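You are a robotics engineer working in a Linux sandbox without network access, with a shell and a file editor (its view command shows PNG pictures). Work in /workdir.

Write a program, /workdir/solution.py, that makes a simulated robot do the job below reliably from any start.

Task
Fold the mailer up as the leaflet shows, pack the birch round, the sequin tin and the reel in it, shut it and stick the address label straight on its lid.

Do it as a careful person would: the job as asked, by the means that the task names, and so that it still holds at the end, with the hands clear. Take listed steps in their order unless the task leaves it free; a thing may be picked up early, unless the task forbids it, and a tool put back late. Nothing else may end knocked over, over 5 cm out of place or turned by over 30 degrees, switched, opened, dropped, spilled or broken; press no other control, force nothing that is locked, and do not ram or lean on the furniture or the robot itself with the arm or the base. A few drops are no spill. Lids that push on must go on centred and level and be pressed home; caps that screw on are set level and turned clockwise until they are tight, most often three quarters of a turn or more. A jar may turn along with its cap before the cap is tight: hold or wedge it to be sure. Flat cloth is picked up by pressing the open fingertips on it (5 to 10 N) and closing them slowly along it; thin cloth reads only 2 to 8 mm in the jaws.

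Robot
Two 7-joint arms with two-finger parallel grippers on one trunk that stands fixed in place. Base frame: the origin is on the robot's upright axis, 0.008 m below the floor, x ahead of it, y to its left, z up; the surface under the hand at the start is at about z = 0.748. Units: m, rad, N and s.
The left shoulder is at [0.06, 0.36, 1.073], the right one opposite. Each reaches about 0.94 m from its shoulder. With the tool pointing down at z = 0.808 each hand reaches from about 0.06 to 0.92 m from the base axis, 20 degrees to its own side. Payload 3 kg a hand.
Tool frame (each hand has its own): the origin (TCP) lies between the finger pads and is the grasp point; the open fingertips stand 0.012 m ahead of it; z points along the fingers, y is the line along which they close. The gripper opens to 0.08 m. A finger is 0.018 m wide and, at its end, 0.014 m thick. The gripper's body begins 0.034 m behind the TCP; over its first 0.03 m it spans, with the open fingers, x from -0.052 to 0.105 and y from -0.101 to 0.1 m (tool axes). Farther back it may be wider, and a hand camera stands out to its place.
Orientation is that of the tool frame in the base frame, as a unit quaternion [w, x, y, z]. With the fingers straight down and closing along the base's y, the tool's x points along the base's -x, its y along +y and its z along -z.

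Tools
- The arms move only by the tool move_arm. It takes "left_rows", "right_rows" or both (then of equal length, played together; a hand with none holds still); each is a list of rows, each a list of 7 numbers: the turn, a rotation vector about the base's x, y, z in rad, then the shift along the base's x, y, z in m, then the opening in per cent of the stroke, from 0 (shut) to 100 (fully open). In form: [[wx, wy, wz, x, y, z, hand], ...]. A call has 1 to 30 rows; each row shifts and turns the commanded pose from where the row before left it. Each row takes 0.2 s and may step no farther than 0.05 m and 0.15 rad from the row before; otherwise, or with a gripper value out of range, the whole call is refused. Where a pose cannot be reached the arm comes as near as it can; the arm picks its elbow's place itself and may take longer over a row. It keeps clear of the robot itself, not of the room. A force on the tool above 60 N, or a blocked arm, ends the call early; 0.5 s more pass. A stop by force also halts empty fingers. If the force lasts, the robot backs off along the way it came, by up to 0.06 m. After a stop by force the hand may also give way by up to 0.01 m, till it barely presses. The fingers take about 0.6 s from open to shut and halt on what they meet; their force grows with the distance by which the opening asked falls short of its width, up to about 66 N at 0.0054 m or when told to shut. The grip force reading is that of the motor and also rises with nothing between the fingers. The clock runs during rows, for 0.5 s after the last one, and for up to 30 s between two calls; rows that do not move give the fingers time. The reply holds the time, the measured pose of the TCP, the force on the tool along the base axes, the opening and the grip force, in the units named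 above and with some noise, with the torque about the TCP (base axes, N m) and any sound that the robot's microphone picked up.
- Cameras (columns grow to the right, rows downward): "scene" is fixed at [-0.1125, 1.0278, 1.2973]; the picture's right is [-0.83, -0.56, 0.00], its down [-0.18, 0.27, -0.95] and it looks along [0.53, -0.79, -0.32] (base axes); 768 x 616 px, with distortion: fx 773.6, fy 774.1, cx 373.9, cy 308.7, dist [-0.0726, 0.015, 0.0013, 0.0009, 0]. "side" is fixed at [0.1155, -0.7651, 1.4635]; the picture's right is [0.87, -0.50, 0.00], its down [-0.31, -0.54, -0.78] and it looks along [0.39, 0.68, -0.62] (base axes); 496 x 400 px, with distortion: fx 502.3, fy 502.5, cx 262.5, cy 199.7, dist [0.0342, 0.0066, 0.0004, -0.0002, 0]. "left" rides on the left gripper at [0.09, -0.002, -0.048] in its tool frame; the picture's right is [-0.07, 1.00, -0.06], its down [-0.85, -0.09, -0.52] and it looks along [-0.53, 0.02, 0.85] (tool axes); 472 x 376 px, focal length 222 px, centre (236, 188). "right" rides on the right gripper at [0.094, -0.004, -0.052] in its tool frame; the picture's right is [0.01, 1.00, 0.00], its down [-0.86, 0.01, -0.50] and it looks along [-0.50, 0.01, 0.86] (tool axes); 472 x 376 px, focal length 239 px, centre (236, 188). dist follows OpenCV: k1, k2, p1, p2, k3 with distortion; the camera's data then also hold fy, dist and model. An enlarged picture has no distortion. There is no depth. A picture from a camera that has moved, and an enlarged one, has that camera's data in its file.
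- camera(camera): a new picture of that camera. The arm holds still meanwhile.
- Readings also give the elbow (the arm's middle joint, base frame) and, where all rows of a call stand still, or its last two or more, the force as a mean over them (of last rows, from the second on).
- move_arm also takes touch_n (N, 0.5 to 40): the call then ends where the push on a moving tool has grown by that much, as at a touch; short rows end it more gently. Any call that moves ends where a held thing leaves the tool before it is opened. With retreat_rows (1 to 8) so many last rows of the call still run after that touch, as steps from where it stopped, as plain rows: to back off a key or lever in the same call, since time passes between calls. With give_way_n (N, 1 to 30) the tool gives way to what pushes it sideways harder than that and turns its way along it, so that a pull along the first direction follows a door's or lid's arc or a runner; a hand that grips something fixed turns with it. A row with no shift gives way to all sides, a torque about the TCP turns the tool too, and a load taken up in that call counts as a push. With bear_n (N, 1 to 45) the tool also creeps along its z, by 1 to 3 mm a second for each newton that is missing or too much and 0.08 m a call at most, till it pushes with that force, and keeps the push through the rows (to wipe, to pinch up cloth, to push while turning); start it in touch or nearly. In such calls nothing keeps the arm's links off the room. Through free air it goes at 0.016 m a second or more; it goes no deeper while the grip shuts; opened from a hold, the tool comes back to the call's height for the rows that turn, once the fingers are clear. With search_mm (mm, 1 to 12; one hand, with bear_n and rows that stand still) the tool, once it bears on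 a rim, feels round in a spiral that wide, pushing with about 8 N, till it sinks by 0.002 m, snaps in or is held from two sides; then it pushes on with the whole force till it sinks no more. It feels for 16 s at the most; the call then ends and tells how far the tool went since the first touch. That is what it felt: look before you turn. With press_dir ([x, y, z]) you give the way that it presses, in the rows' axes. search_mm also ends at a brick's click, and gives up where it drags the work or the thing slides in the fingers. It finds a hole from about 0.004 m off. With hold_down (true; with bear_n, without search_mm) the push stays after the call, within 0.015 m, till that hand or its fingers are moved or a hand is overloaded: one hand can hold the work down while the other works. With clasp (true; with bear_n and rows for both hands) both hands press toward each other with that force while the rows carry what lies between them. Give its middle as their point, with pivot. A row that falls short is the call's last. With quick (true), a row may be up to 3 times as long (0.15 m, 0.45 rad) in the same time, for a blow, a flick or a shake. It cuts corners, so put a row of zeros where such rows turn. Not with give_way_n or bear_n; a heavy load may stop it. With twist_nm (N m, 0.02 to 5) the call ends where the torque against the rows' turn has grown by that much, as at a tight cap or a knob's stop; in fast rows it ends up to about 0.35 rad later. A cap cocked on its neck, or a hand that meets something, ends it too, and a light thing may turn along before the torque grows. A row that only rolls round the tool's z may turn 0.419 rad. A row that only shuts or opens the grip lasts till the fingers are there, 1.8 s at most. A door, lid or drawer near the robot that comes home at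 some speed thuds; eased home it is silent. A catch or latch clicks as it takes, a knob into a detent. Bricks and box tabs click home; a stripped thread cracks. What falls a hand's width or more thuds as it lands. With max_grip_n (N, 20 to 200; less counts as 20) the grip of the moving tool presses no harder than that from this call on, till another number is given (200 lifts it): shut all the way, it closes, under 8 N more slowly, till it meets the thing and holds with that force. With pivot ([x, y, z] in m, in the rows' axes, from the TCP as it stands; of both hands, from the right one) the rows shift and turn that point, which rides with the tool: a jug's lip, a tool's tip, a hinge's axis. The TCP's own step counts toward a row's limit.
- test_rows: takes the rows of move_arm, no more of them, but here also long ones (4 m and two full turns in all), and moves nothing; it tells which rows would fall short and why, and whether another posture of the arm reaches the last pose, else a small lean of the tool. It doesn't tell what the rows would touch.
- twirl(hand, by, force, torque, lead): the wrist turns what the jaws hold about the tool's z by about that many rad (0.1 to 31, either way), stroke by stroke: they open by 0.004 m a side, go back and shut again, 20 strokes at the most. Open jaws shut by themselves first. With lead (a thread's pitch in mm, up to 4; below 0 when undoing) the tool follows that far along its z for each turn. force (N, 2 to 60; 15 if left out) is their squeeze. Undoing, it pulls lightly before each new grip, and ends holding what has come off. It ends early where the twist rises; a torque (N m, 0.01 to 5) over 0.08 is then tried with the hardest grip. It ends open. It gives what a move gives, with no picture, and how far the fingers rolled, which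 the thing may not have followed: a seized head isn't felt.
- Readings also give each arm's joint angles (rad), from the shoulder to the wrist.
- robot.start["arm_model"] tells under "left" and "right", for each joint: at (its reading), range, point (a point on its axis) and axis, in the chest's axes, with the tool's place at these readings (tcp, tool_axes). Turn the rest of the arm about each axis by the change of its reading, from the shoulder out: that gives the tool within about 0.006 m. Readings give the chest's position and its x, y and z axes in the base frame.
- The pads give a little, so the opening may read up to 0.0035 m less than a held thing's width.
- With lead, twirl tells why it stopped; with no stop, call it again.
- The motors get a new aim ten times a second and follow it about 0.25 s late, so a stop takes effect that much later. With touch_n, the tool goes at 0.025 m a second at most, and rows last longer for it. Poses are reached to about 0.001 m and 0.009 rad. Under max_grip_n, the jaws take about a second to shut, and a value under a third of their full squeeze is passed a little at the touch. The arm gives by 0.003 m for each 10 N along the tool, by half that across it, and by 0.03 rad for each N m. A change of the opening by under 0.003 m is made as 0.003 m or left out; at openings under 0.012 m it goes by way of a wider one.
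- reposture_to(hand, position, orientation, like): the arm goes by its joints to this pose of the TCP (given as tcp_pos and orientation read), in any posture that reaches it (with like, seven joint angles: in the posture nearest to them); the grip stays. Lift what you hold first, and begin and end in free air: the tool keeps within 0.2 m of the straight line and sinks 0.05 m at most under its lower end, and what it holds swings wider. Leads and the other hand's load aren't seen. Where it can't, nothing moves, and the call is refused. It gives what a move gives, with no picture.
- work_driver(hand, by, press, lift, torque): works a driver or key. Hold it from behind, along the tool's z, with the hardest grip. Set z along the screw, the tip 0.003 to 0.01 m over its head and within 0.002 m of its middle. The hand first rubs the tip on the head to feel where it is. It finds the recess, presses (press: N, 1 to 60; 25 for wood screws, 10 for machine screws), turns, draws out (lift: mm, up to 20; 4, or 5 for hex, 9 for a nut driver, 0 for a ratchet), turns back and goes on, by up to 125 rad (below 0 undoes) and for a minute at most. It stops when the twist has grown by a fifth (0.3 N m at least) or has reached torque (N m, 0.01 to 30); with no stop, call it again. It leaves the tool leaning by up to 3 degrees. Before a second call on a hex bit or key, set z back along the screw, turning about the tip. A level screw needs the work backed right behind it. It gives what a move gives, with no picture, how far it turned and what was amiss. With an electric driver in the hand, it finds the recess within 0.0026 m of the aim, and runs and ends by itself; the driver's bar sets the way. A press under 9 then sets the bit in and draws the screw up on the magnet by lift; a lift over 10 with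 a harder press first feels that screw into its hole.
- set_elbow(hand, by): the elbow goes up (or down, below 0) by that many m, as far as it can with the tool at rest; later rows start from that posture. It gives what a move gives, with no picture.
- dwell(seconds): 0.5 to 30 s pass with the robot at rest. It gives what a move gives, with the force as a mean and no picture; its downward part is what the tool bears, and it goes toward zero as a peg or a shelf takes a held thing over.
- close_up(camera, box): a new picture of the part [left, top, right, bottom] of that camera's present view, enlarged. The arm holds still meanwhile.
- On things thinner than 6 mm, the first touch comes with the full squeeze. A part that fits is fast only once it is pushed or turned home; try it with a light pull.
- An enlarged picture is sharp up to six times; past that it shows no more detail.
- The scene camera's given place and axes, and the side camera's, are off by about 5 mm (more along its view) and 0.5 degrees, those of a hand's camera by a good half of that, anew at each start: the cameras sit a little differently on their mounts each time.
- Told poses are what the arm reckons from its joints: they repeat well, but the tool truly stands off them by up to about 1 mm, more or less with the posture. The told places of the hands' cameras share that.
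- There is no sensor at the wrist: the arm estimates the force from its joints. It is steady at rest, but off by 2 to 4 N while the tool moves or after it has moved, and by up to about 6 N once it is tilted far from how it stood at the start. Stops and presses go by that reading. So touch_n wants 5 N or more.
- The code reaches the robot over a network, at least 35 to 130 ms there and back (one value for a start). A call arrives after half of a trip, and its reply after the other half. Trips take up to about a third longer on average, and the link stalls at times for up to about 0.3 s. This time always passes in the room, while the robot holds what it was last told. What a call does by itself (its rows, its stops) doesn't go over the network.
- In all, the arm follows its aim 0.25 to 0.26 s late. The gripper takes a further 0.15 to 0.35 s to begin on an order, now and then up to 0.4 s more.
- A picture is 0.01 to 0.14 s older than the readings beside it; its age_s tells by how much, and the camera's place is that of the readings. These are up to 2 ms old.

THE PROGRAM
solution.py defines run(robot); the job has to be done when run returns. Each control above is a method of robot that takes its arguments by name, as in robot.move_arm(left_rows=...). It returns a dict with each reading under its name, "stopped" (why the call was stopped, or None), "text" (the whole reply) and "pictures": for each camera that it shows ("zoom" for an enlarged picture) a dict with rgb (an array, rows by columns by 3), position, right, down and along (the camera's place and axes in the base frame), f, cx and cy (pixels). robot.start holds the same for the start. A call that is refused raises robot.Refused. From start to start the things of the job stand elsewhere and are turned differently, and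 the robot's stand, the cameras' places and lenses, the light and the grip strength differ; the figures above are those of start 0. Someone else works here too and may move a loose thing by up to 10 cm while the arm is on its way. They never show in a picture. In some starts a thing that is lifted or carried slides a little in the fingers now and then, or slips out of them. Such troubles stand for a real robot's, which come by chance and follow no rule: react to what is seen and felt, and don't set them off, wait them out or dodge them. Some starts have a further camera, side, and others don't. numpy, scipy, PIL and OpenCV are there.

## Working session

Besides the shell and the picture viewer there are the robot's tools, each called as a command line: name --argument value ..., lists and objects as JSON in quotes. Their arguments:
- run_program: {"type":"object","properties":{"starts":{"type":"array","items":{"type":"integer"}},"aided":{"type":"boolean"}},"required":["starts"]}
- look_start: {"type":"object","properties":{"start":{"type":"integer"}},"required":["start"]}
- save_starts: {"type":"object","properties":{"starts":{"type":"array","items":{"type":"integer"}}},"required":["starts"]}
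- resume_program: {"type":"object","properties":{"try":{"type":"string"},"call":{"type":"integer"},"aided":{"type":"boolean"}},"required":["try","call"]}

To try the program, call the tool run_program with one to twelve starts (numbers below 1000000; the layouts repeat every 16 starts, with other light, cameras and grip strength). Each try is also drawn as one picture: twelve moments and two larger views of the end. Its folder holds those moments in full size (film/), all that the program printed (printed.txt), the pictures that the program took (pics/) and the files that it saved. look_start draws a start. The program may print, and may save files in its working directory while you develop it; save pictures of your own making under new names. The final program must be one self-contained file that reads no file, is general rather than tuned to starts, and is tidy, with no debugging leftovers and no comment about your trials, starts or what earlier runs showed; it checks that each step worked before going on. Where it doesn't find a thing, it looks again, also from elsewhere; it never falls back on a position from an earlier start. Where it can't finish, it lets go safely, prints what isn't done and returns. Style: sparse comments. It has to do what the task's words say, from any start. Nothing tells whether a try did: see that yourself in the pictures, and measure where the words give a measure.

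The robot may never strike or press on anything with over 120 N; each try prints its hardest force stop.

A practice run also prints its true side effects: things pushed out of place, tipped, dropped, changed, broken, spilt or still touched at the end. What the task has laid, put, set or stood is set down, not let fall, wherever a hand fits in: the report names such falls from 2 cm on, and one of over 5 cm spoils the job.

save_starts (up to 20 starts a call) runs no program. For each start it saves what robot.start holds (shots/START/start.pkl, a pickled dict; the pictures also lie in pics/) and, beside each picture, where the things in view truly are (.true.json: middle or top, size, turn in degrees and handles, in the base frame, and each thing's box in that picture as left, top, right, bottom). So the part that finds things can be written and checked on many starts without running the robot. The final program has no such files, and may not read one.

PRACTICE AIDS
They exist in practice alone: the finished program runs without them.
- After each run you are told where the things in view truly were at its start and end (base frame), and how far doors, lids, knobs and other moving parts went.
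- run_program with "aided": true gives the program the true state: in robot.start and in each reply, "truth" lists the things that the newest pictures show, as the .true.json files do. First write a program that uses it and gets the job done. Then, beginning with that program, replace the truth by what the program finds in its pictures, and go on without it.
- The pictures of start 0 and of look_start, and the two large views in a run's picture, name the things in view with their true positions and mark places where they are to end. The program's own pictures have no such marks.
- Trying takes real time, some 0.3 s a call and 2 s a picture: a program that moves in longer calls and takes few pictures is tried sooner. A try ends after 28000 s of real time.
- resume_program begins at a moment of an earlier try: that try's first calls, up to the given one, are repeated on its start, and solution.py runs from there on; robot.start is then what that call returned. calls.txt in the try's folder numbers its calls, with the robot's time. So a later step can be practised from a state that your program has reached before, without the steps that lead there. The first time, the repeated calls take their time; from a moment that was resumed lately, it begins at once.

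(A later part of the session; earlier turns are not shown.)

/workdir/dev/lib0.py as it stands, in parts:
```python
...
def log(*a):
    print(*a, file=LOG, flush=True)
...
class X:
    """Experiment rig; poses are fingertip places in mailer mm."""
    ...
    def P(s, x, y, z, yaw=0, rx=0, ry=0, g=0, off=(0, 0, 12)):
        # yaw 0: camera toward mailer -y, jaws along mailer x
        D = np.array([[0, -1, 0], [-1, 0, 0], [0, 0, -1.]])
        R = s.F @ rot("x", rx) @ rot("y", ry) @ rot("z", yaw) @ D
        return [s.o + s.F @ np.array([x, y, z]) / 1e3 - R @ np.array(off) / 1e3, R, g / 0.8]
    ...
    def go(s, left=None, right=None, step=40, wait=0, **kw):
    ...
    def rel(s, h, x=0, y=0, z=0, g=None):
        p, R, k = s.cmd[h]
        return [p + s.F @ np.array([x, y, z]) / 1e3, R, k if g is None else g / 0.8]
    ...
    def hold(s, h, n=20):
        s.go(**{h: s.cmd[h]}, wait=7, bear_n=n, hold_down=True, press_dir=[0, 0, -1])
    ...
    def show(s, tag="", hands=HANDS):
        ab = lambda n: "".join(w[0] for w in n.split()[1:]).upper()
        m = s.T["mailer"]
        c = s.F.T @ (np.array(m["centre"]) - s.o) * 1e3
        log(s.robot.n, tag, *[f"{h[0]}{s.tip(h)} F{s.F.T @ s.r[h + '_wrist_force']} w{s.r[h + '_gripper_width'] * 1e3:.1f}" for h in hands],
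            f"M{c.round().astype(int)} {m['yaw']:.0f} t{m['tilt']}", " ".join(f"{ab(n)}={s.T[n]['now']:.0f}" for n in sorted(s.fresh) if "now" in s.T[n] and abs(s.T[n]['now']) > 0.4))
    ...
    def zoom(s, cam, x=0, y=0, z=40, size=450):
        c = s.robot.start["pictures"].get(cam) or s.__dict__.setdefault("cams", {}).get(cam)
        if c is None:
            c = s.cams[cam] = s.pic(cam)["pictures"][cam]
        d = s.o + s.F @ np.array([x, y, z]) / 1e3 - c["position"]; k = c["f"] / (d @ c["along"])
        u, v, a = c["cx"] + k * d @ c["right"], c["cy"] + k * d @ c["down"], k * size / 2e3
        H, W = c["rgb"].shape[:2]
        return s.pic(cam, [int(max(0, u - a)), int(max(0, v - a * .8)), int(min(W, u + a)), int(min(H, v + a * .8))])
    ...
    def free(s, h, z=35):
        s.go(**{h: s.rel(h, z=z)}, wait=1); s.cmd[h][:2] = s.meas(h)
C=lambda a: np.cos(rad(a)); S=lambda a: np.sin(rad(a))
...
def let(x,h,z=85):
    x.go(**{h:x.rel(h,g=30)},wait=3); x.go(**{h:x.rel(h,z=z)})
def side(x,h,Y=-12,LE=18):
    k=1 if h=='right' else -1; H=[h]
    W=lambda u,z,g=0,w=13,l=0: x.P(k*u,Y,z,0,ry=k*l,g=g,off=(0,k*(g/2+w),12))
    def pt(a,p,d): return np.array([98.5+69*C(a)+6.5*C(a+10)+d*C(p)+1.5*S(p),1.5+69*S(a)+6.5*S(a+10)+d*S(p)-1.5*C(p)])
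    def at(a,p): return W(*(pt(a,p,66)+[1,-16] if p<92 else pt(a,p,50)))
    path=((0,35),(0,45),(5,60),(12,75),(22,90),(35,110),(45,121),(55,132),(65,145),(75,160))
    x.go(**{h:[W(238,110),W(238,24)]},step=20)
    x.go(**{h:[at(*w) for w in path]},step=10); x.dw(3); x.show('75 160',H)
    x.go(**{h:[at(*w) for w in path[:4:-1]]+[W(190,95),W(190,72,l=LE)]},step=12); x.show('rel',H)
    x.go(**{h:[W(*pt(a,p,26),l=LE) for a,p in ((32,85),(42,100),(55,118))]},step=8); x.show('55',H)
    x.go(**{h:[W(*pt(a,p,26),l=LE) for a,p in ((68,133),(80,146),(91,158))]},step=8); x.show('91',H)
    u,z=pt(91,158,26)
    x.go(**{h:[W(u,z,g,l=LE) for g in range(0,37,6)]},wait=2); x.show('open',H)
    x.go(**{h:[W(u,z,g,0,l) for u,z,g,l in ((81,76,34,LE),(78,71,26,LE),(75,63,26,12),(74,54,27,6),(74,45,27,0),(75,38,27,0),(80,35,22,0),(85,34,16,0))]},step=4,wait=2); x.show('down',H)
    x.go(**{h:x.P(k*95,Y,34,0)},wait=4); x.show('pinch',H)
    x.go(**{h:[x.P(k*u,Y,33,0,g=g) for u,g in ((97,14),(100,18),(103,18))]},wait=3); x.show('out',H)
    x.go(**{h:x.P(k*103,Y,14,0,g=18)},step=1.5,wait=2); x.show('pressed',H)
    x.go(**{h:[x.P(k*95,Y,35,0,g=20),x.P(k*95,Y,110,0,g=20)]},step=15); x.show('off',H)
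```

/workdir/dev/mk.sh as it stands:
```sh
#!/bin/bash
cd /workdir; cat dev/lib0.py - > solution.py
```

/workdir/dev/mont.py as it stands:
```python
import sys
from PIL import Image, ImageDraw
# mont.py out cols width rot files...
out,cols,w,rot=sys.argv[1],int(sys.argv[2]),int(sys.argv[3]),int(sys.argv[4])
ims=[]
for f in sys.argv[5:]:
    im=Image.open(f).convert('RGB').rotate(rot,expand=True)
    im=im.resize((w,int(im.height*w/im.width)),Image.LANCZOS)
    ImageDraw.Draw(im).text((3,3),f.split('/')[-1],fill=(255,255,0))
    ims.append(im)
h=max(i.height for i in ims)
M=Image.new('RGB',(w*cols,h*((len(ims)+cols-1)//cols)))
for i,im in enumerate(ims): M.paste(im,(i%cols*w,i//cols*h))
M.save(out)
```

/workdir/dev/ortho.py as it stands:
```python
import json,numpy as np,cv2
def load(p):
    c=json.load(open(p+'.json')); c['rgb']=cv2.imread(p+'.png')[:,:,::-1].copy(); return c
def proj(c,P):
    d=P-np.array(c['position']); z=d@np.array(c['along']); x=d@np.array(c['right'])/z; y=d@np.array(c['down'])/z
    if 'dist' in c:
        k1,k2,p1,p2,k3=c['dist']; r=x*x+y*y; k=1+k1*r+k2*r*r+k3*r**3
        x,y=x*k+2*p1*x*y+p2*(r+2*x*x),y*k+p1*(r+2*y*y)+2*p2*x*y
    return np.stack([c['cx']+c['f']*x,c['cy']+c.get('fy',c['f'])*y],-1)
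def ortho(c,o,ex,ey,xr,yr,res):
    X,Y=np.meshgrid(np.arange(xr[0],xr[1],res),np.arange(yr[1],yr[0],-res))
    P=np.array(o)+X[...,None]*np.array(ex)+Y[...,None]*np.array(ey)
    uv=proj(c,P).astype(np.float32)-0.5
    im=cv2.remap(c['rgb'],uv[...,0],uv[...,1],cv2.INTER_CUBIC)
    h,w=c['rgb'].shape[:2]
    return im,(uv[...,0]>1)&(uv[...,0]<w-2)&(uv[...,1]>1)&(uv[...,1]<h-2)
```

resume_program --try "044_start10" --call 158 --aided true

```text
start 10: the program ran to its end; ended at 558 s after 32 calls; force stops 0; side effects: post box front is still touched; picture: runs/045_start10/film.png
truly, at the start (base frame, m): mailer middle [0.479, -0.068, 0.743], turned -87.0 degrees; birch round middle [0.449, 0.339, 0.758], turned 166.0 degrees; mailer inside top [0.483, -0.068, 0.745], turned -87.0 degrees; sequin tin middle [0.525, 0.308, 0.758], turned 34.0 degrees; reel middle [0.572, 0.235, 0.759], turned 80.0 degrees; address label middle [0.481, -0.391, 0.817], turned -106.0 degrees; mailer right outer wall middle [0.486, -0.201, 0.743], turned to 0.0 degrees (shut 90.0, open 0.0); mailer right wall top middle [0.489, -0.238, 0.743], turned to 0.0 degrees (shut 90.0, open 0.0); mailer right inner wall middle [0.491, -0.276, 0.743], turned to 0.0 degrees (shut 90.0, open 0.0); mailer right back ear middle [0.58, -0.185, 0.743], turned to 0.0 degrees (shut 90.0, open 0.0); label feeder middle [0.506, -0.399, 0.779], turned -106.0 degrees; mailer right front ear middle [0.391, -0.196, 0.743], turned to -0.0 degrees (shut 90.0, open 0.0); mailer back wall middle [0.575, -0.062, 0.743], turned to -0.0 degrees (shut 90.0, open 0.0); mailer right lid wing middle [0.676, -0.169, 0.743], turned to 0.0 degrees (shut 90.0, open 0.0); goods board middle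 [0.512, 0.303, 0.746], turned -132.0 degrees; mailer front wall middle [0.383, -0.073, 0.743], turned to 0.0 degrees (shut 90.0, open 0.0)
truly, at the end (base frame, m): mailer middle [0.438, 0.043, 0.743], turned -86.0 degrees; birch round middle [0.449, 0.339, 0.758], turned 166.0 degrees; mailer inside top [0.442, 0.044, 0.745], turned -86.0 degrees; sequin tin middle [0.525, 0.308, 0.758], turned 34.0 degrees; reel middle [0.572, 0.235, 0.759], turned 80.0 degrees; address label middle [0.481, -0.391, 0.817], turned -106.0 degrees; mailer left front ear middle [0.397, 0.135, 0.777], turned to 89.5 degrees (shut 90.0, open 0.0); mailer right inner wall middle [0.447, -0.065, 0.813], turned to 76.5 degrees (shut 90.0, open 0.0); mailer front wall middle [0.377, 0.038, 0.778], turned to 89.9 degrees (shut 90.0, open 0.0); mailer left inner wall middle [0.431, 0.134, 0.779], turned to 90.6 degrees (shut 90.0, open 0.0); mailer left outer wall middle [0.43, 0.142, 0.778], turned to 89.6 degrees (shut 90.0, open 0.0); mailer left wall top middle [0.431, 0.138, 0.812], turned to 88.8 degrees (shut 90.0, open 0.0); mailer right wall top middle [0.449, -0.098, 0.801], turned to 36.4 degrees (shut 90.0, open 0.0); mailer right front ear middle [0.412, -0.055, 0.777], turned to 86.9 degrees (shut 90.0, open 0.0); mailer right outer wall middle [0.447, -0.076, 0.771], turned to 51.2 degrees (shut 90.0, open 0.0); mailer right back ear middle [0.481, -0.05, 0.777], turned to 86.3 degrees (shut 90.0, open 0.0)
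truly, parts that move: mailer right outer wall turns from 90 (shut) to 0 (open) degrees: 0 at the start, 0 to 90.5 on the way, 51.2 at the end; mailer right wall top turns from 90 (shut) to 0 (open) degrees: 0 at the start, 0 to 70 on the way, 36.4 at the end; mailer right inner wall turns from 90 (shut) to 0 (open) degrees: 0 at the start, 0 to 138.1 on the way, 76.5 at the end; mailer right back ear turns from 90 (shut) to 0 (open) degrees: 0 at the start, 0 to 90.2 on the way, 86.3 at the end; mailer right front ear turns from 90 (shut) to 0 (open) degrees: -0 at the start, -0 to 90.2 on the way, 86.9 at the end; mailer back wall turns from 90 (shut) to 0 (open) degrees: -0 at the start, -0 to 90.3 on the way, 89.6 at the end; mailer right lid wing turns from 90 (shut) to 0 (open) degrees: 0 at the start, 0 to 89.6 on the way, 89.4 at the end; mailer front wall turns from 90 (shut) to 0 (open) degrees: 0 at the start, 0 to 90.2 on the way, 89.9 at the end
```

```bash
cd /workdir && cat > dev/last.sh <<'E'
#!/bin/bash
# prints the newest try's log and makes a montage of its last N zooms
cd /workdir; D=$(ls -d runs/* | sort -V | tail -1); echo $D; sed -E "s/ (${4:-XX})=-?[0-9]+//g" $D/log.txt; tail -1 $D/calls.txt
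F=$(ls $D/pics/*.png | grep -v /000_ | grep -E "${3:-zoom}" | tail -${1:-2}); N=${1:-2}; [ $N -gt 4 ] && N=4; [ -n "$F" ] && python3 dev/mont.py v/a.png $N ${2:-500} 0 $F; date
E
dev/last.sh 2 600 zoom 'LFE|LBE|TF|RLW|LLW'
```

```text
runs/045_start10
3 free l[-97.1 -12.7 115.7] F[ 1.2 -0.3  2.1] w20.8 r[ 87.5  83.6 189.9] F[-2.3 -0.  -1.1] w29.6 M[0 1 1] -86 t0 FW=88 LIW=90 LOW=90 LWT=89 L=-47
8 grab l[-62.1 -61.3  37.7] F[ 2.5 -0.2  3.1] w2.8 M[0 1 1] -86 t0 BW=90 FW=89 LIW=90 LOW=90 LWT=89 RFE=86
9 carried l[-142.4  -61.5   38. ] F[ 1.5 -1.2  2.9] w2.8 M[-80   1   1] -86 t0 BW=90 FW=90 LIW=90 LOW=90 LWT=89 RBE=86 RFE=86
    d -2.5 z0 0.0 [11.1  0.9 -2.3]
13 flick r[222.8   0.8  53.8] F[7.2 1.5 4.5] w0.0 M[-4 -1  2] -85 t0 FW=90 LIW=90 LOW=90 LWT=89 RFE=86 RIW=43 RWT=10
14 rel r[255.1   0.1   2.5] F[ 0.5 -0.5 -0.4] w0.0 M[0 0 1] -86 t0 BW=90 FW=90 LIW=90 LOW=90 LWT=89 RIW=20
15 90 r[186.5  -0.1  56.2] F[ 3.2  0.9 -1.7] w0.0 M[-1  0  1] -85 t0 FW=90 LIW=90 LOW=90 LWT=89 RFE=86 RIW=75 ROW=6 RWT=13
17 top r[184.5   0.2  55.3] F[ 2.   1.1 -1.5] w0.0 M[-1  0  1] -85 t0 FW=90 LIW=90 LOW=90 LWT=89 RFE=86 RIW=78 ROW=5 RWT=12
18 off r[238.2   0.5 109.8] F[-0.8  1.2 -1.8] w0.0 M[0 0 1] -86 t0 BW=90 FW=90 LIW=90 LOW=90 LWT=89 RIW=44 ROW=1 RWT=1
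21 75 160 r[ 84.  -11.7  93.3] F[ 1.8 -0.   0.5] w0.0 M[-1  0  1] -85 t0 FW=90 LIW=91 LOW=90 LWT=89 RBE=88 RFE=88 RIW=81 ROW=69 RWT=10
22 rel r[202.8 -11.4  67.8] F[-1.1  1.4 -1. ] w0.0 M[0 0 1] -86 t0 FW=90 LIW=91 LOW=90 LWT=89 RFE=86 RIW=46 ROW=35 RWT=1
23 55 r[142.9 -11.2  83.4] F[ 1.3  0.4 -1.8] w0.0 M[0 0 1] -86 t0 FW=90 LIW=91 LOW=90 LWT=89 RBE=86 RFE=87 RIW=53 ROW=58 RWT=3
24 91 r[ 85.8 -11.8  83.6] F[1.2 0.7 0. ] w0.0 M[-1  0  1] -85 t0 FW=90 LIW=91 LOW=90 LWT=89 RBE=90 RFE=90 RIW=63 ROW=90 RWT=7
25 open r[102.5 -11.3  78.7] F[ 0.2 -0.5  1.4] w36.0 M[-1  0  1] -85 t0 FW=90 LIW=91 LOW=90 LWT=89 RBE=89 RFE=89 RIW=71 ROW=85 RWT=7
26 down r[89.4 -9.7 41.9] F[-6.6 -2.2 15.8] w18.8 M[0 0 1] -85 t0 FW=90 LIW=91 LOW=90 LWT=89 RBE=90 RFE=90 RIW=138 ROW=90 RWT=20
27 pinch r[93.1 -9.6 38.7] F[-6.   0.   9.3] w11.2 M[0 0 1] -85 t0 FW=90 LIW=91 LOW=90 LWT=89 RBE=90 RFE=90 RIW=129 ROW=90 RWT=44
28 out r[100.1 -11.8  33.3] F[-8.3 -2.6  1.2] w18.8 M[2 0 1] -86 t0 FW=90 LIW=91 LOW=90 LWT=89 RBE=90 RFE=90 RIW=125 ROW=90 RWT=51
29 pressed r[100.1 -10.5  27.6] F[-2.8 -9.1 36. ] w18.0 M[2 0 1] -86 t0 FW=90 LIW=91 LOW=90 LWT=89 RBE=90 RFE=90 RIW=108 ROW=90 RWT=70
30 off r[ 95.4 -11.2 108.5] F[-1.   1.  -1.7] w18.0 M[0 0 1] -86 t0 FW=90 LIW=91 LOW=90 LWT=89 RBE=86 RFE=87 RIW=76 ROW=51 RWT=36
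32 end l[-62.3 -62.   37.7] F[ 1.9 -0.9  1.1] w2.8 r[ 95.4 -11.2 108.5] F[-1.   1.  -1.7] w18.0 M[0 0 1] -86 t0 FW=90 LIW=91 LOW=90 LWT=89 RBE=86 RFE=87 RIW=76 ROW=51 RWT=36
190 558.0 s close_up
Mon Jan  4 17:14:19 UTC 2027
```

```bash
cd /workdir && python3 - <<'E'
s=open('dev/lib0.py').read()
s=s[:s.index("    x.go(**{h:x.P(k*95,Y,34,0)},wait=4)")]
s+='''    lock(x,h,Y)
def lock(x,h,Y=-12):
    k=1 if h=='right' else -1; H=[h]
    for i in range(3):
        x.go(**{h:x.P(k*95,Y,34,0)},wait=6); x.show('pinch',H)
        x.go(**{h:[x.P(k*u,Y,33,0,g=g) for u,g in ((97,14),(100,18),(103,18),(105,18))]},wait=3); x.show('out',H)
        x.go(**{h:x.P(k*108,Y,14,0,g=18)},step=1.5,wait=2); x.show('pressed',H)
        if 'click' in x.r['text']: break
        x.go(**{h:x.P(k*100,Y,34,0,g=18)})
    x.go(**{h:[x.P(k*95,Y,35,0,g=20),x.P(k*95,Y,110,0,g=20)]},step=15); x.show('off',H)
'''
open('dev/lib0.py','w').write(s)
E
dev/mk.sh <<'E'
def run(robot):
    x=X(robot); P=x.P; R=['right']; L=['left']; x.cmd['left'][2]=0
    side(x,'right')
    let(x,'left'); x.go(left=P(-200,0,200,-90),right=P(200,0,200,0))
    x.zoom('side',0,60,60,450); x.show('end'); x.zoom('scene',0,60,60,450); x.show('end')
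E
```

```text
(no output)
```

resume_program --try "045_start10" --call 176 --aided true

```text
start 10: the program ran to its end; ended at 564 s after 19 calls; force stops 0; side effects: none; picture: runs/046_start10/film.png
truly, at the start (base frame, m): mailer middle [0.479, -0.068, 0.743], turned -87.0 degrees; birch round middle [0.449, 0.339, 0.758], turned 166.0 degrees; mailer inside top [0.483, -0.068, 0.745], turned -87.0 degrees; sequin tin middle [0.525, 0.308, 0.758], turned 34.0 degrees; reel middle [0.572, 0.235, 0.759], turned 80.0 degrees; address label middle [0.481, -0.391, 0.817], turned -106.0 degrees; mailer right outer wall middle [0.486, -0.201, 0.743], turned to 0.0 degrees (shut 90.0, open 0.0); mailer right wall top middle [0.489, -0.238, 0.743], turned to 0.0 degrees (shut 90.0, open 0.0); mailer right inner wall middle [0.491, -0.276, 0.743], turned to 0.0 degrees (shut 90.0, open 0.0); mailer right back ear middle [0.58, -0.185, 0.743], turned to 0.0 degrees (shut 90.0, open 0.0); label feeder middle [0.506, -0.399, 0.779], turned -106.0 degrees; mailer right front ear middle [0.391, -0.196, 0.743], turned to -0.0 degrees (shut 90.0, open 0.0); mailer back wall middle [0.575, -0.062, 0.743], turned to -0.0 degrees (shut 90.0, open 0.0); mailer right lid wing middle [0.676, -0.169, 0.743], turned to 0.0 degrees (shut 90.0, open 0.0); goods board middle [0.512, 0.303, 0.746], turned -132.0 degrees; mailer front wall middle [0.383, -0.073, 0.743], turned to 0.0 degrees (shut 90.0, open 0.0)
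truly, at the end (base frame, m): mailer middle [0.438, 0.043, 0.743], turned -86.0 degrees; birch round middle [0.449, 0.339, 0.758], turned 166.0 degrees; mailer inside top [0.442, 0.044, 0.745], turned -86.0 degrees; sequin tin middle [0.525, 0.308, 0.758], turned 34.0 degrees; reel middle [0.572, 0.235, 0.759], turned 80.0 degrees; address label middle [0.481, -0.391, 0.817], turned -106.0 degrees; mailer left lid wing middle [0.521, 0.136, 0.872], turned to 92.6 degrees (shut 90.0, open 0.0); mailer right lid wing middle [0.535, -0.035, 0.872], turned to 92.7 degrees (shut 90.0, open 0.0); mailer right wall top middle [0.445, -0.052, 0.813], turned to 82.7 degrees (shut 90.0, open 0.0); mailer left wall top middle [0.43, 0.138, 0.812], turned to 88.8 degrees (shut 90.0, open 0.0); mailer right outer wall middle [0.445, -0.055, 0.778], turned to 89.6 degrees (shut 90.0, open 0.0); mailer left outer wall middle [0.43, 0.142, 0.778], turned to 89.6 degrees (shut 90.0, open 0.0); mailer right inner wall middle [0.445, -0.048, 0.779], turned to 96.6 degrees (shut 90.0, open 0.0); mailer left inner wall middle [0.431, 0.134, 0.778], turned to 90.6 degrees (shut 90.0, open 0.0); mailer right back ear middle [0.48, -0.049, 0.777], turned to 89.5 degrees (shut 90.0, open 0.0); mailer left back ear middle [0.465, 0.141, 0.777], turned to 89.5 degrees (shut 90.0, open 0.0)
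truly, parts that move: mailer right outer wall turns from 90 (shut) to 0 (open) degrees: 0 at the start, 0 to 90.5 on the way, 89.6 at the end; mailer right wall top turns from 90 (shut) to 0 (open) degrees: 0 at the start, 0 to 82.8 on the way, 82.7 at the end; mailer right inner wall turns from 90 (shut) to 0 (open) degrees: 0 at the start, 0 to 134.8 on the way, 96.6 at the end; mailer right back ear turns from 90 (shut) to 0 (open) degrees: 0 at the start, 0 to 90.2 on the way, 89.5 at the end; mailer right front ear turns from 90 (shut) to 0 (open) degrees: -0 at the start, -0 to 90.2 on the way, 89.6 at the end; mailer back wall turns from 90 (shut) to 0 (open) degrees: -0 at the start, -0 to 90.3 on the way, 89.6 at the end; mailer right lid wing turns from 90 (shut) to 0 (open) degrees: 0 at the start, 0 to 92.7 on the way, 92.7 at the end; mailer front wall turns from 90 (shut) to 0 (open) degrees: 0 at the start, 0 to 90.2 on the way, 90 at the end
```

```bash
cd /workdir && dev/last.sh 2 600 zoom 'LFE|LBE|LIW|LOW|LWT|RBE|RFE' | tail -16
```

```text
runs/046_start10
3 75 160 r[ 84.5 -12.2  93.2] F[ 1.5 -0.7  1.6] w0.0 M[-1  0  1] -85 t0 FW=90 RIW=81 ROW=69 RWT=10
4 rel r[202.2 -12.1  68.5] F[-1.5  1.2 -0.7] w0.0 M[-1  0  1] -86 t0 FW=90 RIW=46 ROW=34 RWT=1
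5 55 r[142.9 -12.   83.5] F[ 1.6  0.3 -1.7] w0.0 M[0 0 1] -86 t0 FW=90 RIW=53 ROW=58 RWT=3
6 91 r[ 85.9 -11.9  84.3] F[0.8 0.8 0.1] w0.0 M[-1  0  1] -85 t0 FW=90 RIW=62 ROW=90 RWT=6
7 open r[102.3 -11.9  79.1] F[0.1 0.8 0.2] w36.0 M[-1  0  1] -85 t0 FW=90 RIW=69 ROW=86 RWT=6
8 down r[ 90.  -10.1  40.6] F[-5.5 -1.  13. ] w17.2 M[0 0 1] -85 t0 FW=90 RIW=135 ROW=90 RWT=27
9 pinch r[ 94.4 -10.2  36.9] F[-2.9  2.1  3.7] w8.8 M[0 0 1] -85 t0 FW=90 RIW=125 ROW=90 RWT=53
10 out r[101.9 -13.1  33. ] F[-9.9 -0.8 -1.4] w18.4 M[3 0 2] -86 t0 FW=90 RIW=124 ROW=90 RWT=54
   >> ['heard: click, click']
11 pressed r[101.9 -11.7  26.2] F[-8.2 -6.6 31.3] w17.6 M[3 0 2] -86 t0 FW=90 RIW=98 ROW=90 RWT=83
12 off r[ 95.1 -12.3 109.5] F[-1.3 -0.1 -2.5] w20.8 M[0 0 1] -86 t0 FW=90 RIW=97 ROW=90 RWT=83
17 end l[-200.6   -0.1  200.6] F[ 1.1 -0.1  0.4] w0.0 r[200.1  -0.9 199.1] F[-0.2  1.1 -2.8] w0.0 M[0 0 1] -86 t0 LLW=93 RIW=97 RLW=93 ROW=90 RWT=83
19 end l[-200.6   -0.1  200.6] F[ 1.1 -0.1  0.4] w0.0 r[200.1  -0.9 199.1] F[-0.2  1.1 -2.8] w0.0 M[0 0 1] -86 t0 LLW=93 RIW=97 RLW=93 ROW=90 RWT=83
195 564.2 s close_up
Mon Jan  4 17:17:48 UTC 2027
```

View /workdir/v/a.png

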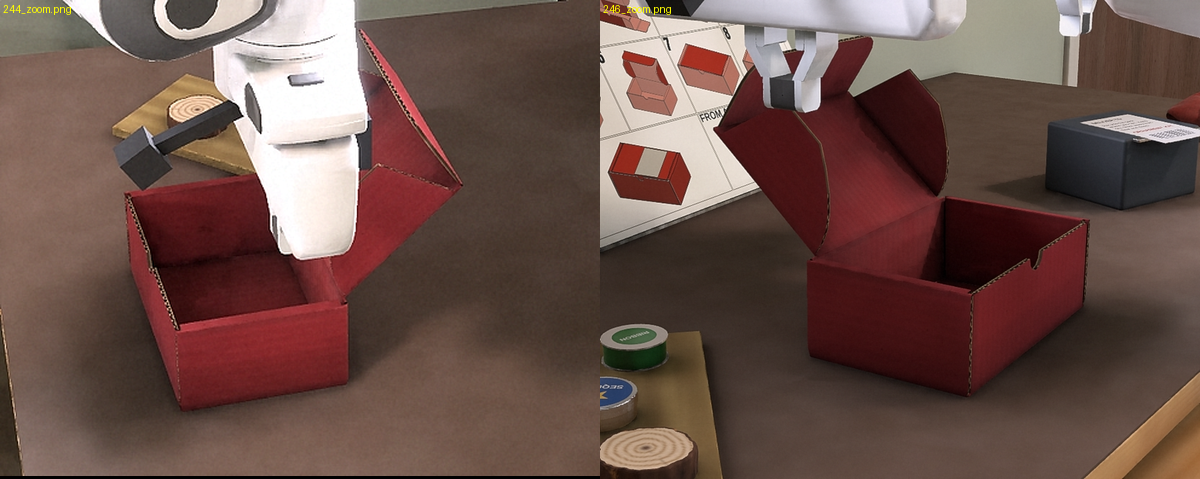

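```bash
cd /workdir && cat dev/lay.py | head -20; python3 - <<'E'
import sys,pickle,numpy as np,json,glob
from scipy.spatial.transform import Rotation as Rot
np.set_printoptions(precision=0,suppress=True,linewidth=200)
for s in range(16):
    if s==8: continue
    d=pickle.load(open(f'shots/{s}/start.pkl','rb')); T={}
    for f in glob.glob(f'shots/{s}/pics/*.true.json'):
        j=json.load(open(f)); T.update({t['name']:t for t in (j if isinstance(j,list) else j['things'])})
    o=[]
    for h in('left','right'):
        w,x,y,z=d[h+'_orientation'];R=Rot.from_quat([x,y,z,w]).as_matrix();c=d['pictures'][h]
        o.append(f"{R.T@(np.array(c['position'])-d[h+'_tcp_pos'])*1e3} {np.degrees(np.arccos(R[:,2]@c['along'])):.0f} f{c['f']:.0f} {c['rgb'].shape[1]}")
    print(s,*o,[np.array(T[n]['size'])[1:]*1e3 for n in('birch round','sequin tin','reel') if n in T],list(d['pictures']))
print(d['pictures']['left'].keys())
E
```

```text
import sys; sys.path.insert(0,'dev')
from ortho import *
import glob,os
def truth(s):
    T={}
    for f in glob.glob(f'shots/{s}/pics/*.true.json'):
        for t in json.load(open(f))['things']: T[t['name']]=t
    return T
if __name__=='__main__':
    tiles=[]
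    for s in [i for i in range(16) if i!=8]:
        T=truth(s); z=T['mailer']['foot_top_z'][0]; res=.004
        acc=None
        for cam in ('scene','side','left','right'):
            p=f'shots/{s}/pics/000_{cam}'
            if not os.path.exists(p+'.png'): continue
            c=load(p); im,ok=ortho(c,[0,0,z],[0,-1,0],[1,0,0],(-.76,.76),(0.1,1.1),res)
            if acc is None: acc=im.copy()
            acc[ok]=im[ok]
        acc=np.clip(255*(acc/255.)**.7,0,255).astype(np.uint8)
0 [ 90.  -3. -50.] 32 f222 472 [ 93.  -3. -53.] 30 f239 472 [array([49., 15.]), array([44., 17.]), array([45., 15.])] ['scene', 'right', 'left', 'side']
1 [ 87.  -1. -55.] 37 f214 472 [ 86.  -5. -52.] 32 f233 472 [array([55., 16.]), array([49., 17.]), array([46., 16.])] ['scene', 'right', 'left', 'side']
2 [ 85.  -5. -50.] 31 f244 472 [ 90.  -2. -50.] 37 f216 472 [array([56., 15.]), array([48., 16.]), array([45., 17.])] ['scene', 'right', 'left', 'side']
3 [ 95.   1. -53.] 37 f226 472 [ 92.  -2. -51.] 39 f227 472 [array([53., 16.]), array([47., 16.]), array([45., 15.])] ['scene', 'right', 'left', 'side']
4 [ 93.  -3. -51.] 36 f215 472 [ 93.  -1. -55.] 32 f252 472 [array([55., 15.]), array([46., 15.]), array([49., 17.])] ['scene', 'right', 'left', 'side']
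5 [ 94.  -3. -52.] 38 f212 472 [ 94.   4. -54.] 34 f248 472 [array([48., 17.]), array([44., 16.]), array([51., 16.])] ['scene', 'right', 'left', 'side']
6 [ 85.   5. -51.] 37 f201 472 [ 90.   2. -52.] 32 f237 472 [array([50., 17.]), array([48., 16.]), array([48., 16.])] ['scene', 'right', 'left', 'side']
7 [ 87.   4. -51.] 36 f200 472 [ 90.   5. -51.] 33 f208 472 [array([56., 15.]), array([49., 16.]), array([44., 17.])] ['scene', 'right', 'left', 'side']
9 [ 90.  -6. -54.] 35 f205 472 [ 93.  -1. -52.] 39 f223 472 [array([49., 16.]), array([43., 16.]), array([50., 15.])] ['scene', 'right', 'left', 'side']
10 [ 85.  -4. -49.] 31 f250 472 [ 84.   5. -51.] 35 f210 472 [array([53., 15.]), array([47., 16.]), array([44., 16.])] ['scene', 'right', 'left', 'side']
11 [ 93.   2. -54.] 39 f210 472 [ 86.   7. -53.] 32 f221 472 [array([50., 16.]), array([46., 16.]), array([47., 17.])] ['scene', 'right', 'left', 'side']
12 [ 89.  -5. -52.] 33 f250 472 [ 91.  -1. -51.] 33 f251 472 [array([53., 15.]), array([44., 17.]), array([47., 17.])] ['scene', 'right', 'left', 'side']
13 [ 92.  -2. -50.] 38 f232 472 [ 82.  -3. -49.] 35 f249 472 [array([49., 16.]), array([48., 16.]), array([44., 17.])] ['scene', 'right', 'left', 'side']
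14 [ 94.  -3. -54.] 29 f240 472 [ 87.   1. -54.] 32 f243 472 [array([50., 16.]), array([42., 16.]), array([48., 16.])] ['scene', 'right', 'left', 'side']
15 [ 90.   2. -50.] 35 f213 472 [ 90.  -0. -50.] 33 f205 472 [array([49., 17.]), array([43., 17.]), array([47., 16.])] ['scene', 'right', 'left', 'side']
dict_keys(['position', 'right', 'down', 'along', 'f', 'cx', 'cy', 'age_s', 'rgb'])
```

```bash
cd /workdir && cat >> dev/lib0.py <<'E'
def pack(x,name,u,v,roll,h='left'):
    t=x.T[name]; c=x.F.T@(np.array(t['centre'])-x.o)*1e3; D=t['size'][0]*1e3; top=c[2]+t['size'][2]*500
    x.go(**{h:[x.P(c[0],c[1],130,-20,g=D+20),x.P(c[0],c[1],top+15,-20,g=D+20)]},step=30); x.go(**{h:x.P(c[0],c[1],top-9,-20,g=D+20)},step=8)
    x.go(**{h:x.rel(h,g=0)},wait=6,max_grip_n=20); x.show('grip',[h])
    x.go(**{h:[x.rel(h,z=100),x.P(u,v,115,0,ry=roll),x.P(u,v,45,0,ry=roll)]},step=25)
    x.go(**{h:x.P(u,v,8,0,ry=roll)},step=3,touch_n=6); x.show('down',[h])
    x.go(**{h:x.rel(h,g=D+8)},wait=4); x.go(**{h:x.P(u,v,120,0,g=D+8)},step=20); x.show('up',[h])
def shut(x,h='left',u=-20):
    H=[h]; w=-90 if h=='left' else 90; k=1 if h=='left' else -1
    lid=lambda L,r,n=1.5: np.array([61.5-r*S(L)+n*C(L),70.5+r*C(L)+n*S(L)])
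    W=lambda p,g,l: x.P(u,*p,w,rx=l,g=g,off=(0,k*g/2,12))
    flap=lambda L,f,d: lid(L,120,0)+d*np.array([-S(L+f),C(L+f)])+1.5*np.array([C(L+f),S(L+f)])
    def claw(L,f,r=78,d=36):
        a,b=lid(L,r),flap(L,f,d); return W(a,np.linalg.norm(a-b),np.degrees(np.arctan2(*(a-b)[::-1])))
    x.go(**{h:[W((60,250),80,0),W((195,225),80,-20),W((172,135),80,-20)]},step=25); x.show('behind',H)
    x.go(**{h:[W(lid(L,120)+[-5,-15],80,-20) for L in (-45,-35,-25)]+[W(lid(L,r),80,l) for L,r,l in ((-10,100,-20),(5,95,-15),(20,88,-10),(35,80,-4))]},step=10); x.zoom('side',0,20,110,350); x.show('35',H)
    x.go(**{h:[claw(*a) for a in ((42,80),(45,90),(47,100),(49,108),(51,113))]},step=5,wait=3); x.zoom('side',0,20,110,350); x.show('51',H)
    x.go(**{h:[claw(*a) for a in ((55,113),(59,112),(63,110),(66,108))]},step=4,wait=1); x.zoom('side',0,20,110,350); x.show('66',H)
    x.go(**{h:[W(lid(68,78),g,l) for g,l in ((60,20),(70,12),(80,5))]+[W(lid(L,78),80,0) for L in (72,78,84)]},step=4,wait=1); x.show('84',H)
    x.go(**{h:W((-16.5,60),80,0)},step=2,touch_n=15); x.show('90',H)
    x.free(h,120)
E
dev/mk.sh <<'E'
def run(robot):
    x=X(robot,o=[0.438,0.043,0.742],yaw=-86); P=x.P; R=['right']; L=['left']
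    x.T.update({'birch round':dict(centre=[0.449,0.339,0.758],size=[.053,.053,.015]),'sequin tin':dict(centre=[0.525,0.308,0.758],size=[.047,.047,.016]),'reel':dict(centre=[0.572,0.235,0.759],size=[.044,.044,.016])})
    pack(x,'birch round',-42,-21,-13); pack(x,'sequin tin',45,-24,13); pack(x,'reel',3,13,0)
    x.go(left=P(-150,0,250,-90,g=80),right=[P(104,0,140,90,ry=28,g=60),P(101,0,80,90,ry=28,g=60)],step=20); x.hold('right',15); x.zoom('side',0,20,60,350); x.show('held')
    shut(x)
    x.free('right',100); x.zoom('side',0,20,60,350); x.show('end')
E
```

```text
(no output)
```

resume_program --try "046_start10" --call 195 --aided true

```text
start 10: the program ran to its end; ended at 657 s after 38 calls; force stops 1, the hardest at 70 N; side effects: post tin was dropped, not set down; birch round was let fall 3 cm into its place; sequin tin was let fall 10 cm into its place; picture: runs/047_start10/film.png
truly, at the start (base frame, m): mailer middle [0.479, -0.068, 0.743], turned -87.0 degrees; birch round middle [0.449, 0.339, 0.758], turned 166.0 degrees; mailer inside top [0.483, -0.068, 0.745], turned -87.0 degrees; sequin tin middle [0.525, 0.308, 0.758], turned 34.0 degrees; reel middle [0.572, 0.235, 0.759], turned 80.0 degrees; address label middle [0.481, -0.391, 0.817], turned -106.0 degrees; mailer right outer wall middle [0.486, -0.201, 0.743], turned to 0.0 degrees (shut 90.0, open 0.0); mailer right wall top middle [0.489, -0.238, 0.743], turned to 0.0 degrees (shut 90.0, open 0.0); mailer right inner wall middle [0.491, -0.276, 0.743], turned to 0.0 degrees (shut 90.0, open 0.0); mailer right back ear middle [0.58, -0.185, 0.743], turned to 0.0 degrees (shut 90.0, open 0.0); label feeder middle [0.506, -0.399, 0.779], turned -106.0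 degrees; mailer right front ear middle [0.391, -0.196, 0.743], turned to -0.0 degrees (shut 90.0, open 0.0); mailer back wall middle [0.575, -0.062, 0.743], turned to -0.0 degrees (shut 90.0, open 0.0); mailer right lid wing middle [0.676, -0.169, 0.743], turned to 0.0 degrees (shut 90.0, open 0.0); goods board middle [0.512, 0.303, 0.746], turned -132.0 degrees; mailer front wall middle [0.383, -0.073, 0.743], turned to 0.0 degrees (shut 90.0, open 0.0)
truly, at the end (base frame, m): mailer middle [0.478, 0.088, 0.743], turned -76.0 degrees; birch round middle [0.499, 0.132, 0.752], turned -158.0 degrees; sequin tin middle [0.518, 0.077, 0.753], turned 74.0 degrees; reel middle [0.574, 0.237, 0.759], turned 81.0 degrees; address label middle [0.481, -0.391, 0.817], turned -106.0 degrees; mailer right wall top middle [0.501, -0.004, 0.813], turned to 82.5 degrees (shut 90.0, open 0.0); mailer right outer wall middle [0.502, -0.007, 0.778], turned to 89.7 degrees (shut 90.0, open 0.0); mailer right inner wall middle [0.5, -0.001, 0.779], turned to 96.8 degrees (shut 90.0, open 0.0); mailer right back ear middle [0.533, 0.004, 0.776], turned to 89.6 degrees (shut 90.0, open 0.0); mailer right lid wing middle [0.572, 0.023, 0.876], turned to 91.8 degrees (shut 90.0, open 0.0); mailer front wall middle [0.418, 0.073, 0.777], turned to 90.0 degrees (shut 90.0, open 0.0); mailer left wall top middle [0.454, 0.18, 0.812], turned to 88.4 degrees (shut 90.0, open 0.0); mailer tuck flap middle [0.582, 0.115, 0.927], turned to 88.1 degrees (shut 90.0, open 0.0); mailer back wall middle [0.537, 0.103, 0.778], turned to 91.0 degrees (shut 90.0, open 0.0); mailer lid middle [0.571, 0.112, 0.86], turned to -37.9 degrees (shut 90.0, open 0.0); mailer left inner wall middle [0.455,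 0.177, 0.778], turned to 91.0 degrees (shut 90.0, open 0.0)
truly, parts that move: mailer right outer wall turns from 90 (shut) to 0 (open) degrees: 0 at the start, 0 to 90.5 on the way, 89.7 at the end; mailer right wall top turns from 90 (shut) to 0 (open) degrees: 0 at the start, 0 to 82.8 on the way, 82.5 at the end; mailer right inner wall turns from 90 (shut) to 0 (open) degrees: 0 at the start, 0 to 134.8 on the way, 96.8 at the end; mailer right back ear turns from 90 (shut) to 0 (open) degrees: 0 at the start, 0 to 90.2 on the way, 89.6 at the end; mailer right front ear turns from 90 (shut) to 0 (open) degrees: -0 at the start, -0 to 90.2 on the way, 89.6 at the end; mailer back wall turns from 90 (shut) to 0 (open) degrees: -0 at the start, -0 to 91.1 on the way, 91 at the end; mailer right lid wing turns from 90 (shut) to 0 (open) degrees: 0 at the start, 0 to 132.2 on the way, 91.8 at the end; mailer front wall turns from 90 (shut) to 0 (open) degrees: 0 at the start, 0 to 90.2 on the way, 90 at the end
```

```bash
cd /workdir && dev/last.sh 5 400 zoom 'LFE|LBE|LIW|LOW|LWT|RBE|RFE|RIW|ROW'
```

```text
runs/047_start10
3 grip l[-294.8   31.5   14.7] F[ 0.  -0.9  3. ] w52.0 M[0 0 1] -86 t0 RLW=93 RWT=83
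5 down l[-42.8 -21.1  39.1] F[ 1.2 -0.4  4.2] w52.0 M[-11  -9   1] -92 t0 BW=89 FW=90 RWT=83
7 up l[-40.5 -21.  119.5] F[0.8 0.1 1.3] w60.8 M[-14 -11   1] -93 t0 BW=89 FW=90 LLW=92 L=-46 RLW=92 RWT=83
10 grip l[-257.5  104.9   14.3] F[-0.1 -1.2  2.1] w46.0 M[-14 -11   1] -93 t0 LLW=92 RLW=92 RWT=83
   >> ['left hand out of reach, approached as far as the arm can: row 17 (row 17: the arm would meet the other arm; short by 0.016 m and 0.017 rad)']
   SHORT left 0.11261798542812562 0.06151261320348789 [-1.253, -0.557, 2.035, 2.293, 0.518, 0.803, 0.429]
13 down l[  9.3  -8.8 113.5] F[ 0.3 -1.2  0.6] w46.0 M[-14 -10   1] -93 t0 BW=89 FW=90 L=-44 RLW=92 RWT=83
   >> ['heard: thud']
15 up l[ 44.6 -24.3 119.7] F[ 1.3 -2.2 -1.8] w54.8 M[-14 -10   1] -93 t0 BW=89 FW=90 L=-44 RLW=92 RWT=83 TF=80
   SHORT left 0.02463128092487269 0.053397184967567936 [-2.117, -0.586, 2.388, 2.217, 0.815, 0.6, -0.599]
   STOP stopped in row 3 (left hand): the force on the tool passed its limit at 70 N (the readings are from after the stop); the commanded pose is now the mea
18 grip l[-183.   162.6   59.2] F[0.3 0.1 2.1] w0.0 M[-52  79  53] -77 t58 BW=88 FW=90 LLW=23 L=-47 RLW=92 RWT=83 TF=80
20 down l[ 2.3 10.8 26.8] F[ 0.4 -0.6  1.6] w0.0 M[-47  48   1] -77 t0 BW=89 FW=90 RLW=92 RWT=83
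22 up l[  3.   12.8 120.2] F[ 0.4 -1.1  0.9] w52.0 M[-42  44   1] -76 t0 BW=89 FW=90 L=-43 RLW=92 RWT=82
26 held l[-150.    -0.1  249.8] F[ 0.8 -0.3  2. ] w80.0 r[101.6  -0.3  37.6] F[ 0.6  1.4 -0.8] w60.0 M[-42  44   1] -76 t0 BW=89 FW=90 LLW=23 RLW=92 RWT=82 TF=80
27 behind l[-19.3 135.7 150. ] F[0.8 5.1 6.3] w80.0 M[-42  43   1] -76 t0 BW=91 FW=90 LLW=24 L=-61 RLW=92 RWT=82 TF=149
29 35 l[-19.4 -24.1 139.4] F[ 0.2 -0.4  2. ] w80.0 M[-42  43   1] -76 t0 BW=91 FW=90 L=-38 RLW=92 RWT=82
31 51 l[-19.3 -20.9 116.3] F[ 0.  -1.1  0.8] w44.8 M[-42  43   1] -76 t0 BW=91 FW=90 L=-38 RLW=92 RWT=82
33 66 l[-18.9 -31.5  93.5] F[2.1 0.4 0.9] w48.0 M[-42  43   1] -76 t0 BW=91 FW=90 L=-38 RLW=92 RWT=82
34 84 l[-19.2 -56.6  80.5] F[ 0.6 -1.3  2.3] w80.0 M[-42  43   1] -76 t0 BW=91 FW=90 L=-38 RLW=92 RWT=82
35 90 l[-19.2 -57.1  70. ] F[ 0.7 -1.5  4.1] w80.0 M[-42  43   1] -76 t0 BW=91 FW=90 L=-38 RLW=92 RWT=82
38 end l[-19.3 -57.2 189.3] F[ 0.8 -1.5  1.8] w80.0 r[101.2  -0.6 122.6] F[-1.9  2.5 -3.5] w60.0 M[-42  43   1] -76 t0 BW=91 FW=90 L=-38 RLW=92 RWT=82 TF=88
233 657.3 s close_up
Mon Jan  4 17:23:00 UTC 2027
```

View /workdir/v/a.png

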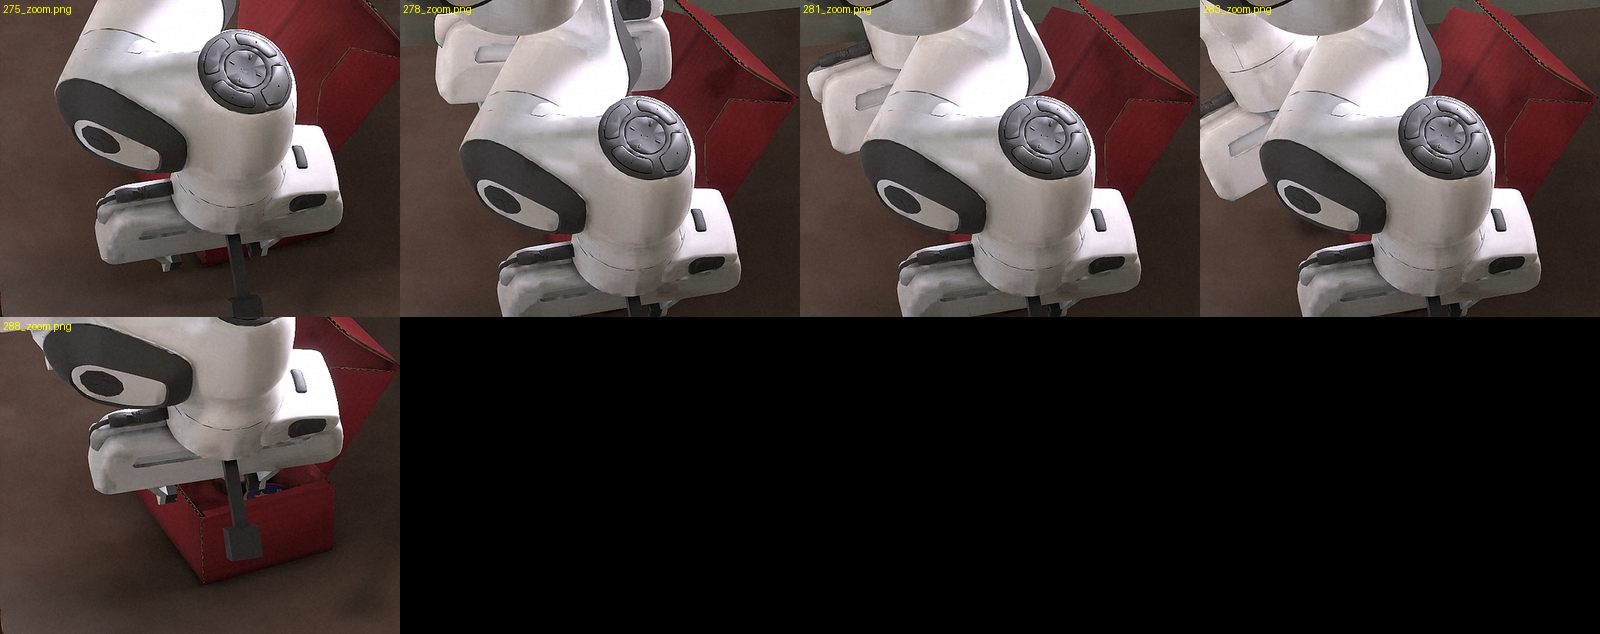

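```bash
cd /workdir && python3 - <<'E'
s=open('dev/lib0.py').read()
s=s.replace("x.go(**{h:[x.P(c[0],c[1],130,-20,g=D+20),","x.go(**{h:[x.P(-230,-30,140,0,g=D+20),x.P(c[0],c[1],130,-20,g=D+20),")
s=s.replace("[x.rel(h,z=100),x.P(u,v,115,0,ry=roll)","[x.rel(h,z=100),x.P(-230,-30,115,0),x.P(u,-30,115,0,ry=roll),x.P(u,v,100,0,ry=roll)")
s=s.replace("x.go(**{h:x.P(u,v,120,0,g=D+8)},step=20)","x.go(**{h:[x.P(u,v,90,0,g=D+8),x.P(u,-30,115,0,g=D+8)]},step=20)")
open('dev/lib0.py','w').write(s)
E
dev/mk.sh <<'E'
def run(robot):
    x=X(robot,o=[0.438,0.043,0.742],yaw=-86); P=x.P; R=['right']; L=['left']
    x.T.update({'birch round':dict(centre=[0.449,0.339,0.758],size=[.053,.053,.015]),'sequin tin':dict(centre=[0.525,0.308,0.758],size=[.047,.047,.016]),'reel':dict(centre=[0.572,0.235,0.759],size=[.044,.044,.016])})
    x.go(right=P(380,0,250,90))
    pack(x,'birch round',-42,-21,13); pack(x,'sequin tin',45,-24,-13); pack(x,'reel',3,13,0)
    x.go(left=P(-150,-30,250,-90,g=80)); x.go(right=[P(104,0,140,90,ry=28,g=60),P(101,0,80,90,ry=28,g=60)],step=20); x.hold('right',15); x.zoom('scene',0,20,60,350); x.show('held')
    shut(x)
    x.free('right',100); x.zoom('scene',0,20,60,350); x.show('end')
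E
sed -i "s/x.zoom('side',0,20,110,350)/x.zoom('scene',0,20,110,350)/g" solution.py dev/lib0.py
```

```text
(no output)
```

resume_program --try "046_start10" --call 195 --aided true

```text
start 10: the program ran to its end; ended at 664 s after 39 calls; force stops 2, the hardest at 72 N; side effects: none; picture: runs/048_start10/film.png
truly, at the start (base frame, m): mailer middle [0.479, -0.068, 0.743], turned -87.0 degrees; birch round middle [0.449, 0.339, 0.758], turned 166.0 degrees; mailer inside top [0.483, -0.068, 0.745], turned -87.0 degrees; sequin tin middle [0.525, 0.308, 0.758], turned 34.0 degrees; reel middle [0.572, 0.235, 0.759], turned 80.0 degrees; address label middle [0.481, -0.391, 0.817], turned -106.0 degrees; mailer right outer wall middle [0.486, -0.201, 0.743], turned to 0.0 degrees (shut 90.0, open 0.0); mailer right wall top middle [0.489, -0.238, 0.743], turned to 0.0 degrees (shut 90.0, open 0.0); mailer right inner wall middle [0.491, -0.276, 0.743], turned to 0.0 degrees (shut 90.0, open 0.0); mailer right back ear middle [0.58, -0.185, 0.743], turned to 0.0 degrees (shut 90.0, open 0.0); label feeder middle [0.506, -0.399, 0.779], turned -106.0 degrees; mailer right front ear middle [0.391, -0.196, 0.743], turned to -0.0 degrees (shut 90.0, open 0.0); mailer back wall middle [0.575, -0.062, 0.743], turned to -0.0 degrees (shut 90.0, open 0.0); mailer right lid wing middle [0.676, -0.169, 0.743], turned to 0.0 degrees (shut 90.0, open 0.0); goods board middle [0.512, 0.303, 0.746], turned -132.0 degrees; mailer front wall middle [0.383, -0.073, 0.743], turned to 0.0 degrees (shut 90.0, open 0.0)
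truly, at the end (base frame, m): mailer middle [0.362, 0.053, 0.743], turned -63.0 degrees; birch round middle [0.366, 0.117, 0.752], turned -167.0 degrees; mailer inside top [0.366, 0.055, 0.745], turned -63.0 degrees; sequin tin middle [0.392, 0.017, 0.753], turned 76.0 degrees; reel middle [0.396, 0.072, 0.753], turned 131.0 degrees; address label middle [0.481, -0.391, 0.817], turned -106.0 degrees; mailer right lid wing middle [0.453, -0.027, 0.869], turned to -5.4 degrees (shut 90.0, open 0.0); mailer tuck flap middle [0.354, 0.049, 0.924], turned to 69.5 degrees (shut 90.0, open 0.0); mailer right wall top middle [0.405, -0.032, 0.813], turned to 77.7 degrees (shut 90.0, open 0.0); mailer lid middle [0.4, 0.072, 0.868], turned to 22.8 degrees (shut 90.0, open 0.0); mailer right outer wall middle [0.406, -0.035, 0.778], turned to 89.7 degrees (shut 90.0, open 0.0); mailer right inner wall middle [0.403, -0.028, 0.78], turned to 101.6 degrees (shut 90.0, open 0.0); mailer left lid wing middle [0.34, 0.138, 0.859], turned to 92.4 degrees (shut 90.0, open 0.0); mailer right front ear middle [0.374, -0.047, 0.777], turned to 89.6 degrees (shut 90.0, open 0.0); mailer back wall middle [0.418, 0.082, 0.778], turned to 88.1 degrees (shut 90.0, open 0.0); mailer left wall top middle [0.32, 0.139, 0.813], turned to 78.0 degrees (shut 90.0, open 0.0)
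truly, parts that move: mailer right outer wall turns from 90 (shut) to 0 (open) degrees: 0 at the start, 0 to 89.9 on the way, 89.7 at the end; mailer right wall top turns from 90 (shut) to 0 (open) degrees: 0 at the start, 0 to 82.7 on the way, 77.7 at the end; mailer right inner wall turns from 90 (shut) to 0 (open) degrees: 0 at the start, 0 to 101.6 on the way, 101.6 at the end; mailer right back ear turns from 90 (shut) to 0 (open) degrees: 0 at the start, 0 to 90.1 on the way, 89.6 at the end; mailer right front ear turns from 90 (shut) to 0 (open) degrees: -0 at the start, -0 to 90.1 on the way, 89.6 at the end; mailer back wall turns from 90 (shut) to 0 (open) degrees: -0 at the start, -0 to 91.1 on the way, 88.1 at the end; mailer right lid wing turns from 90 (shut) to 0 (open) degrees: 0 at the start, -29.5 to 92.7 on the way, -5.4 at the end; mailer front wall turns from 90 (shut) to 0 (open) degrees: 0 at the start, 0 to 90.2 on the way, 83.4 at the end
```

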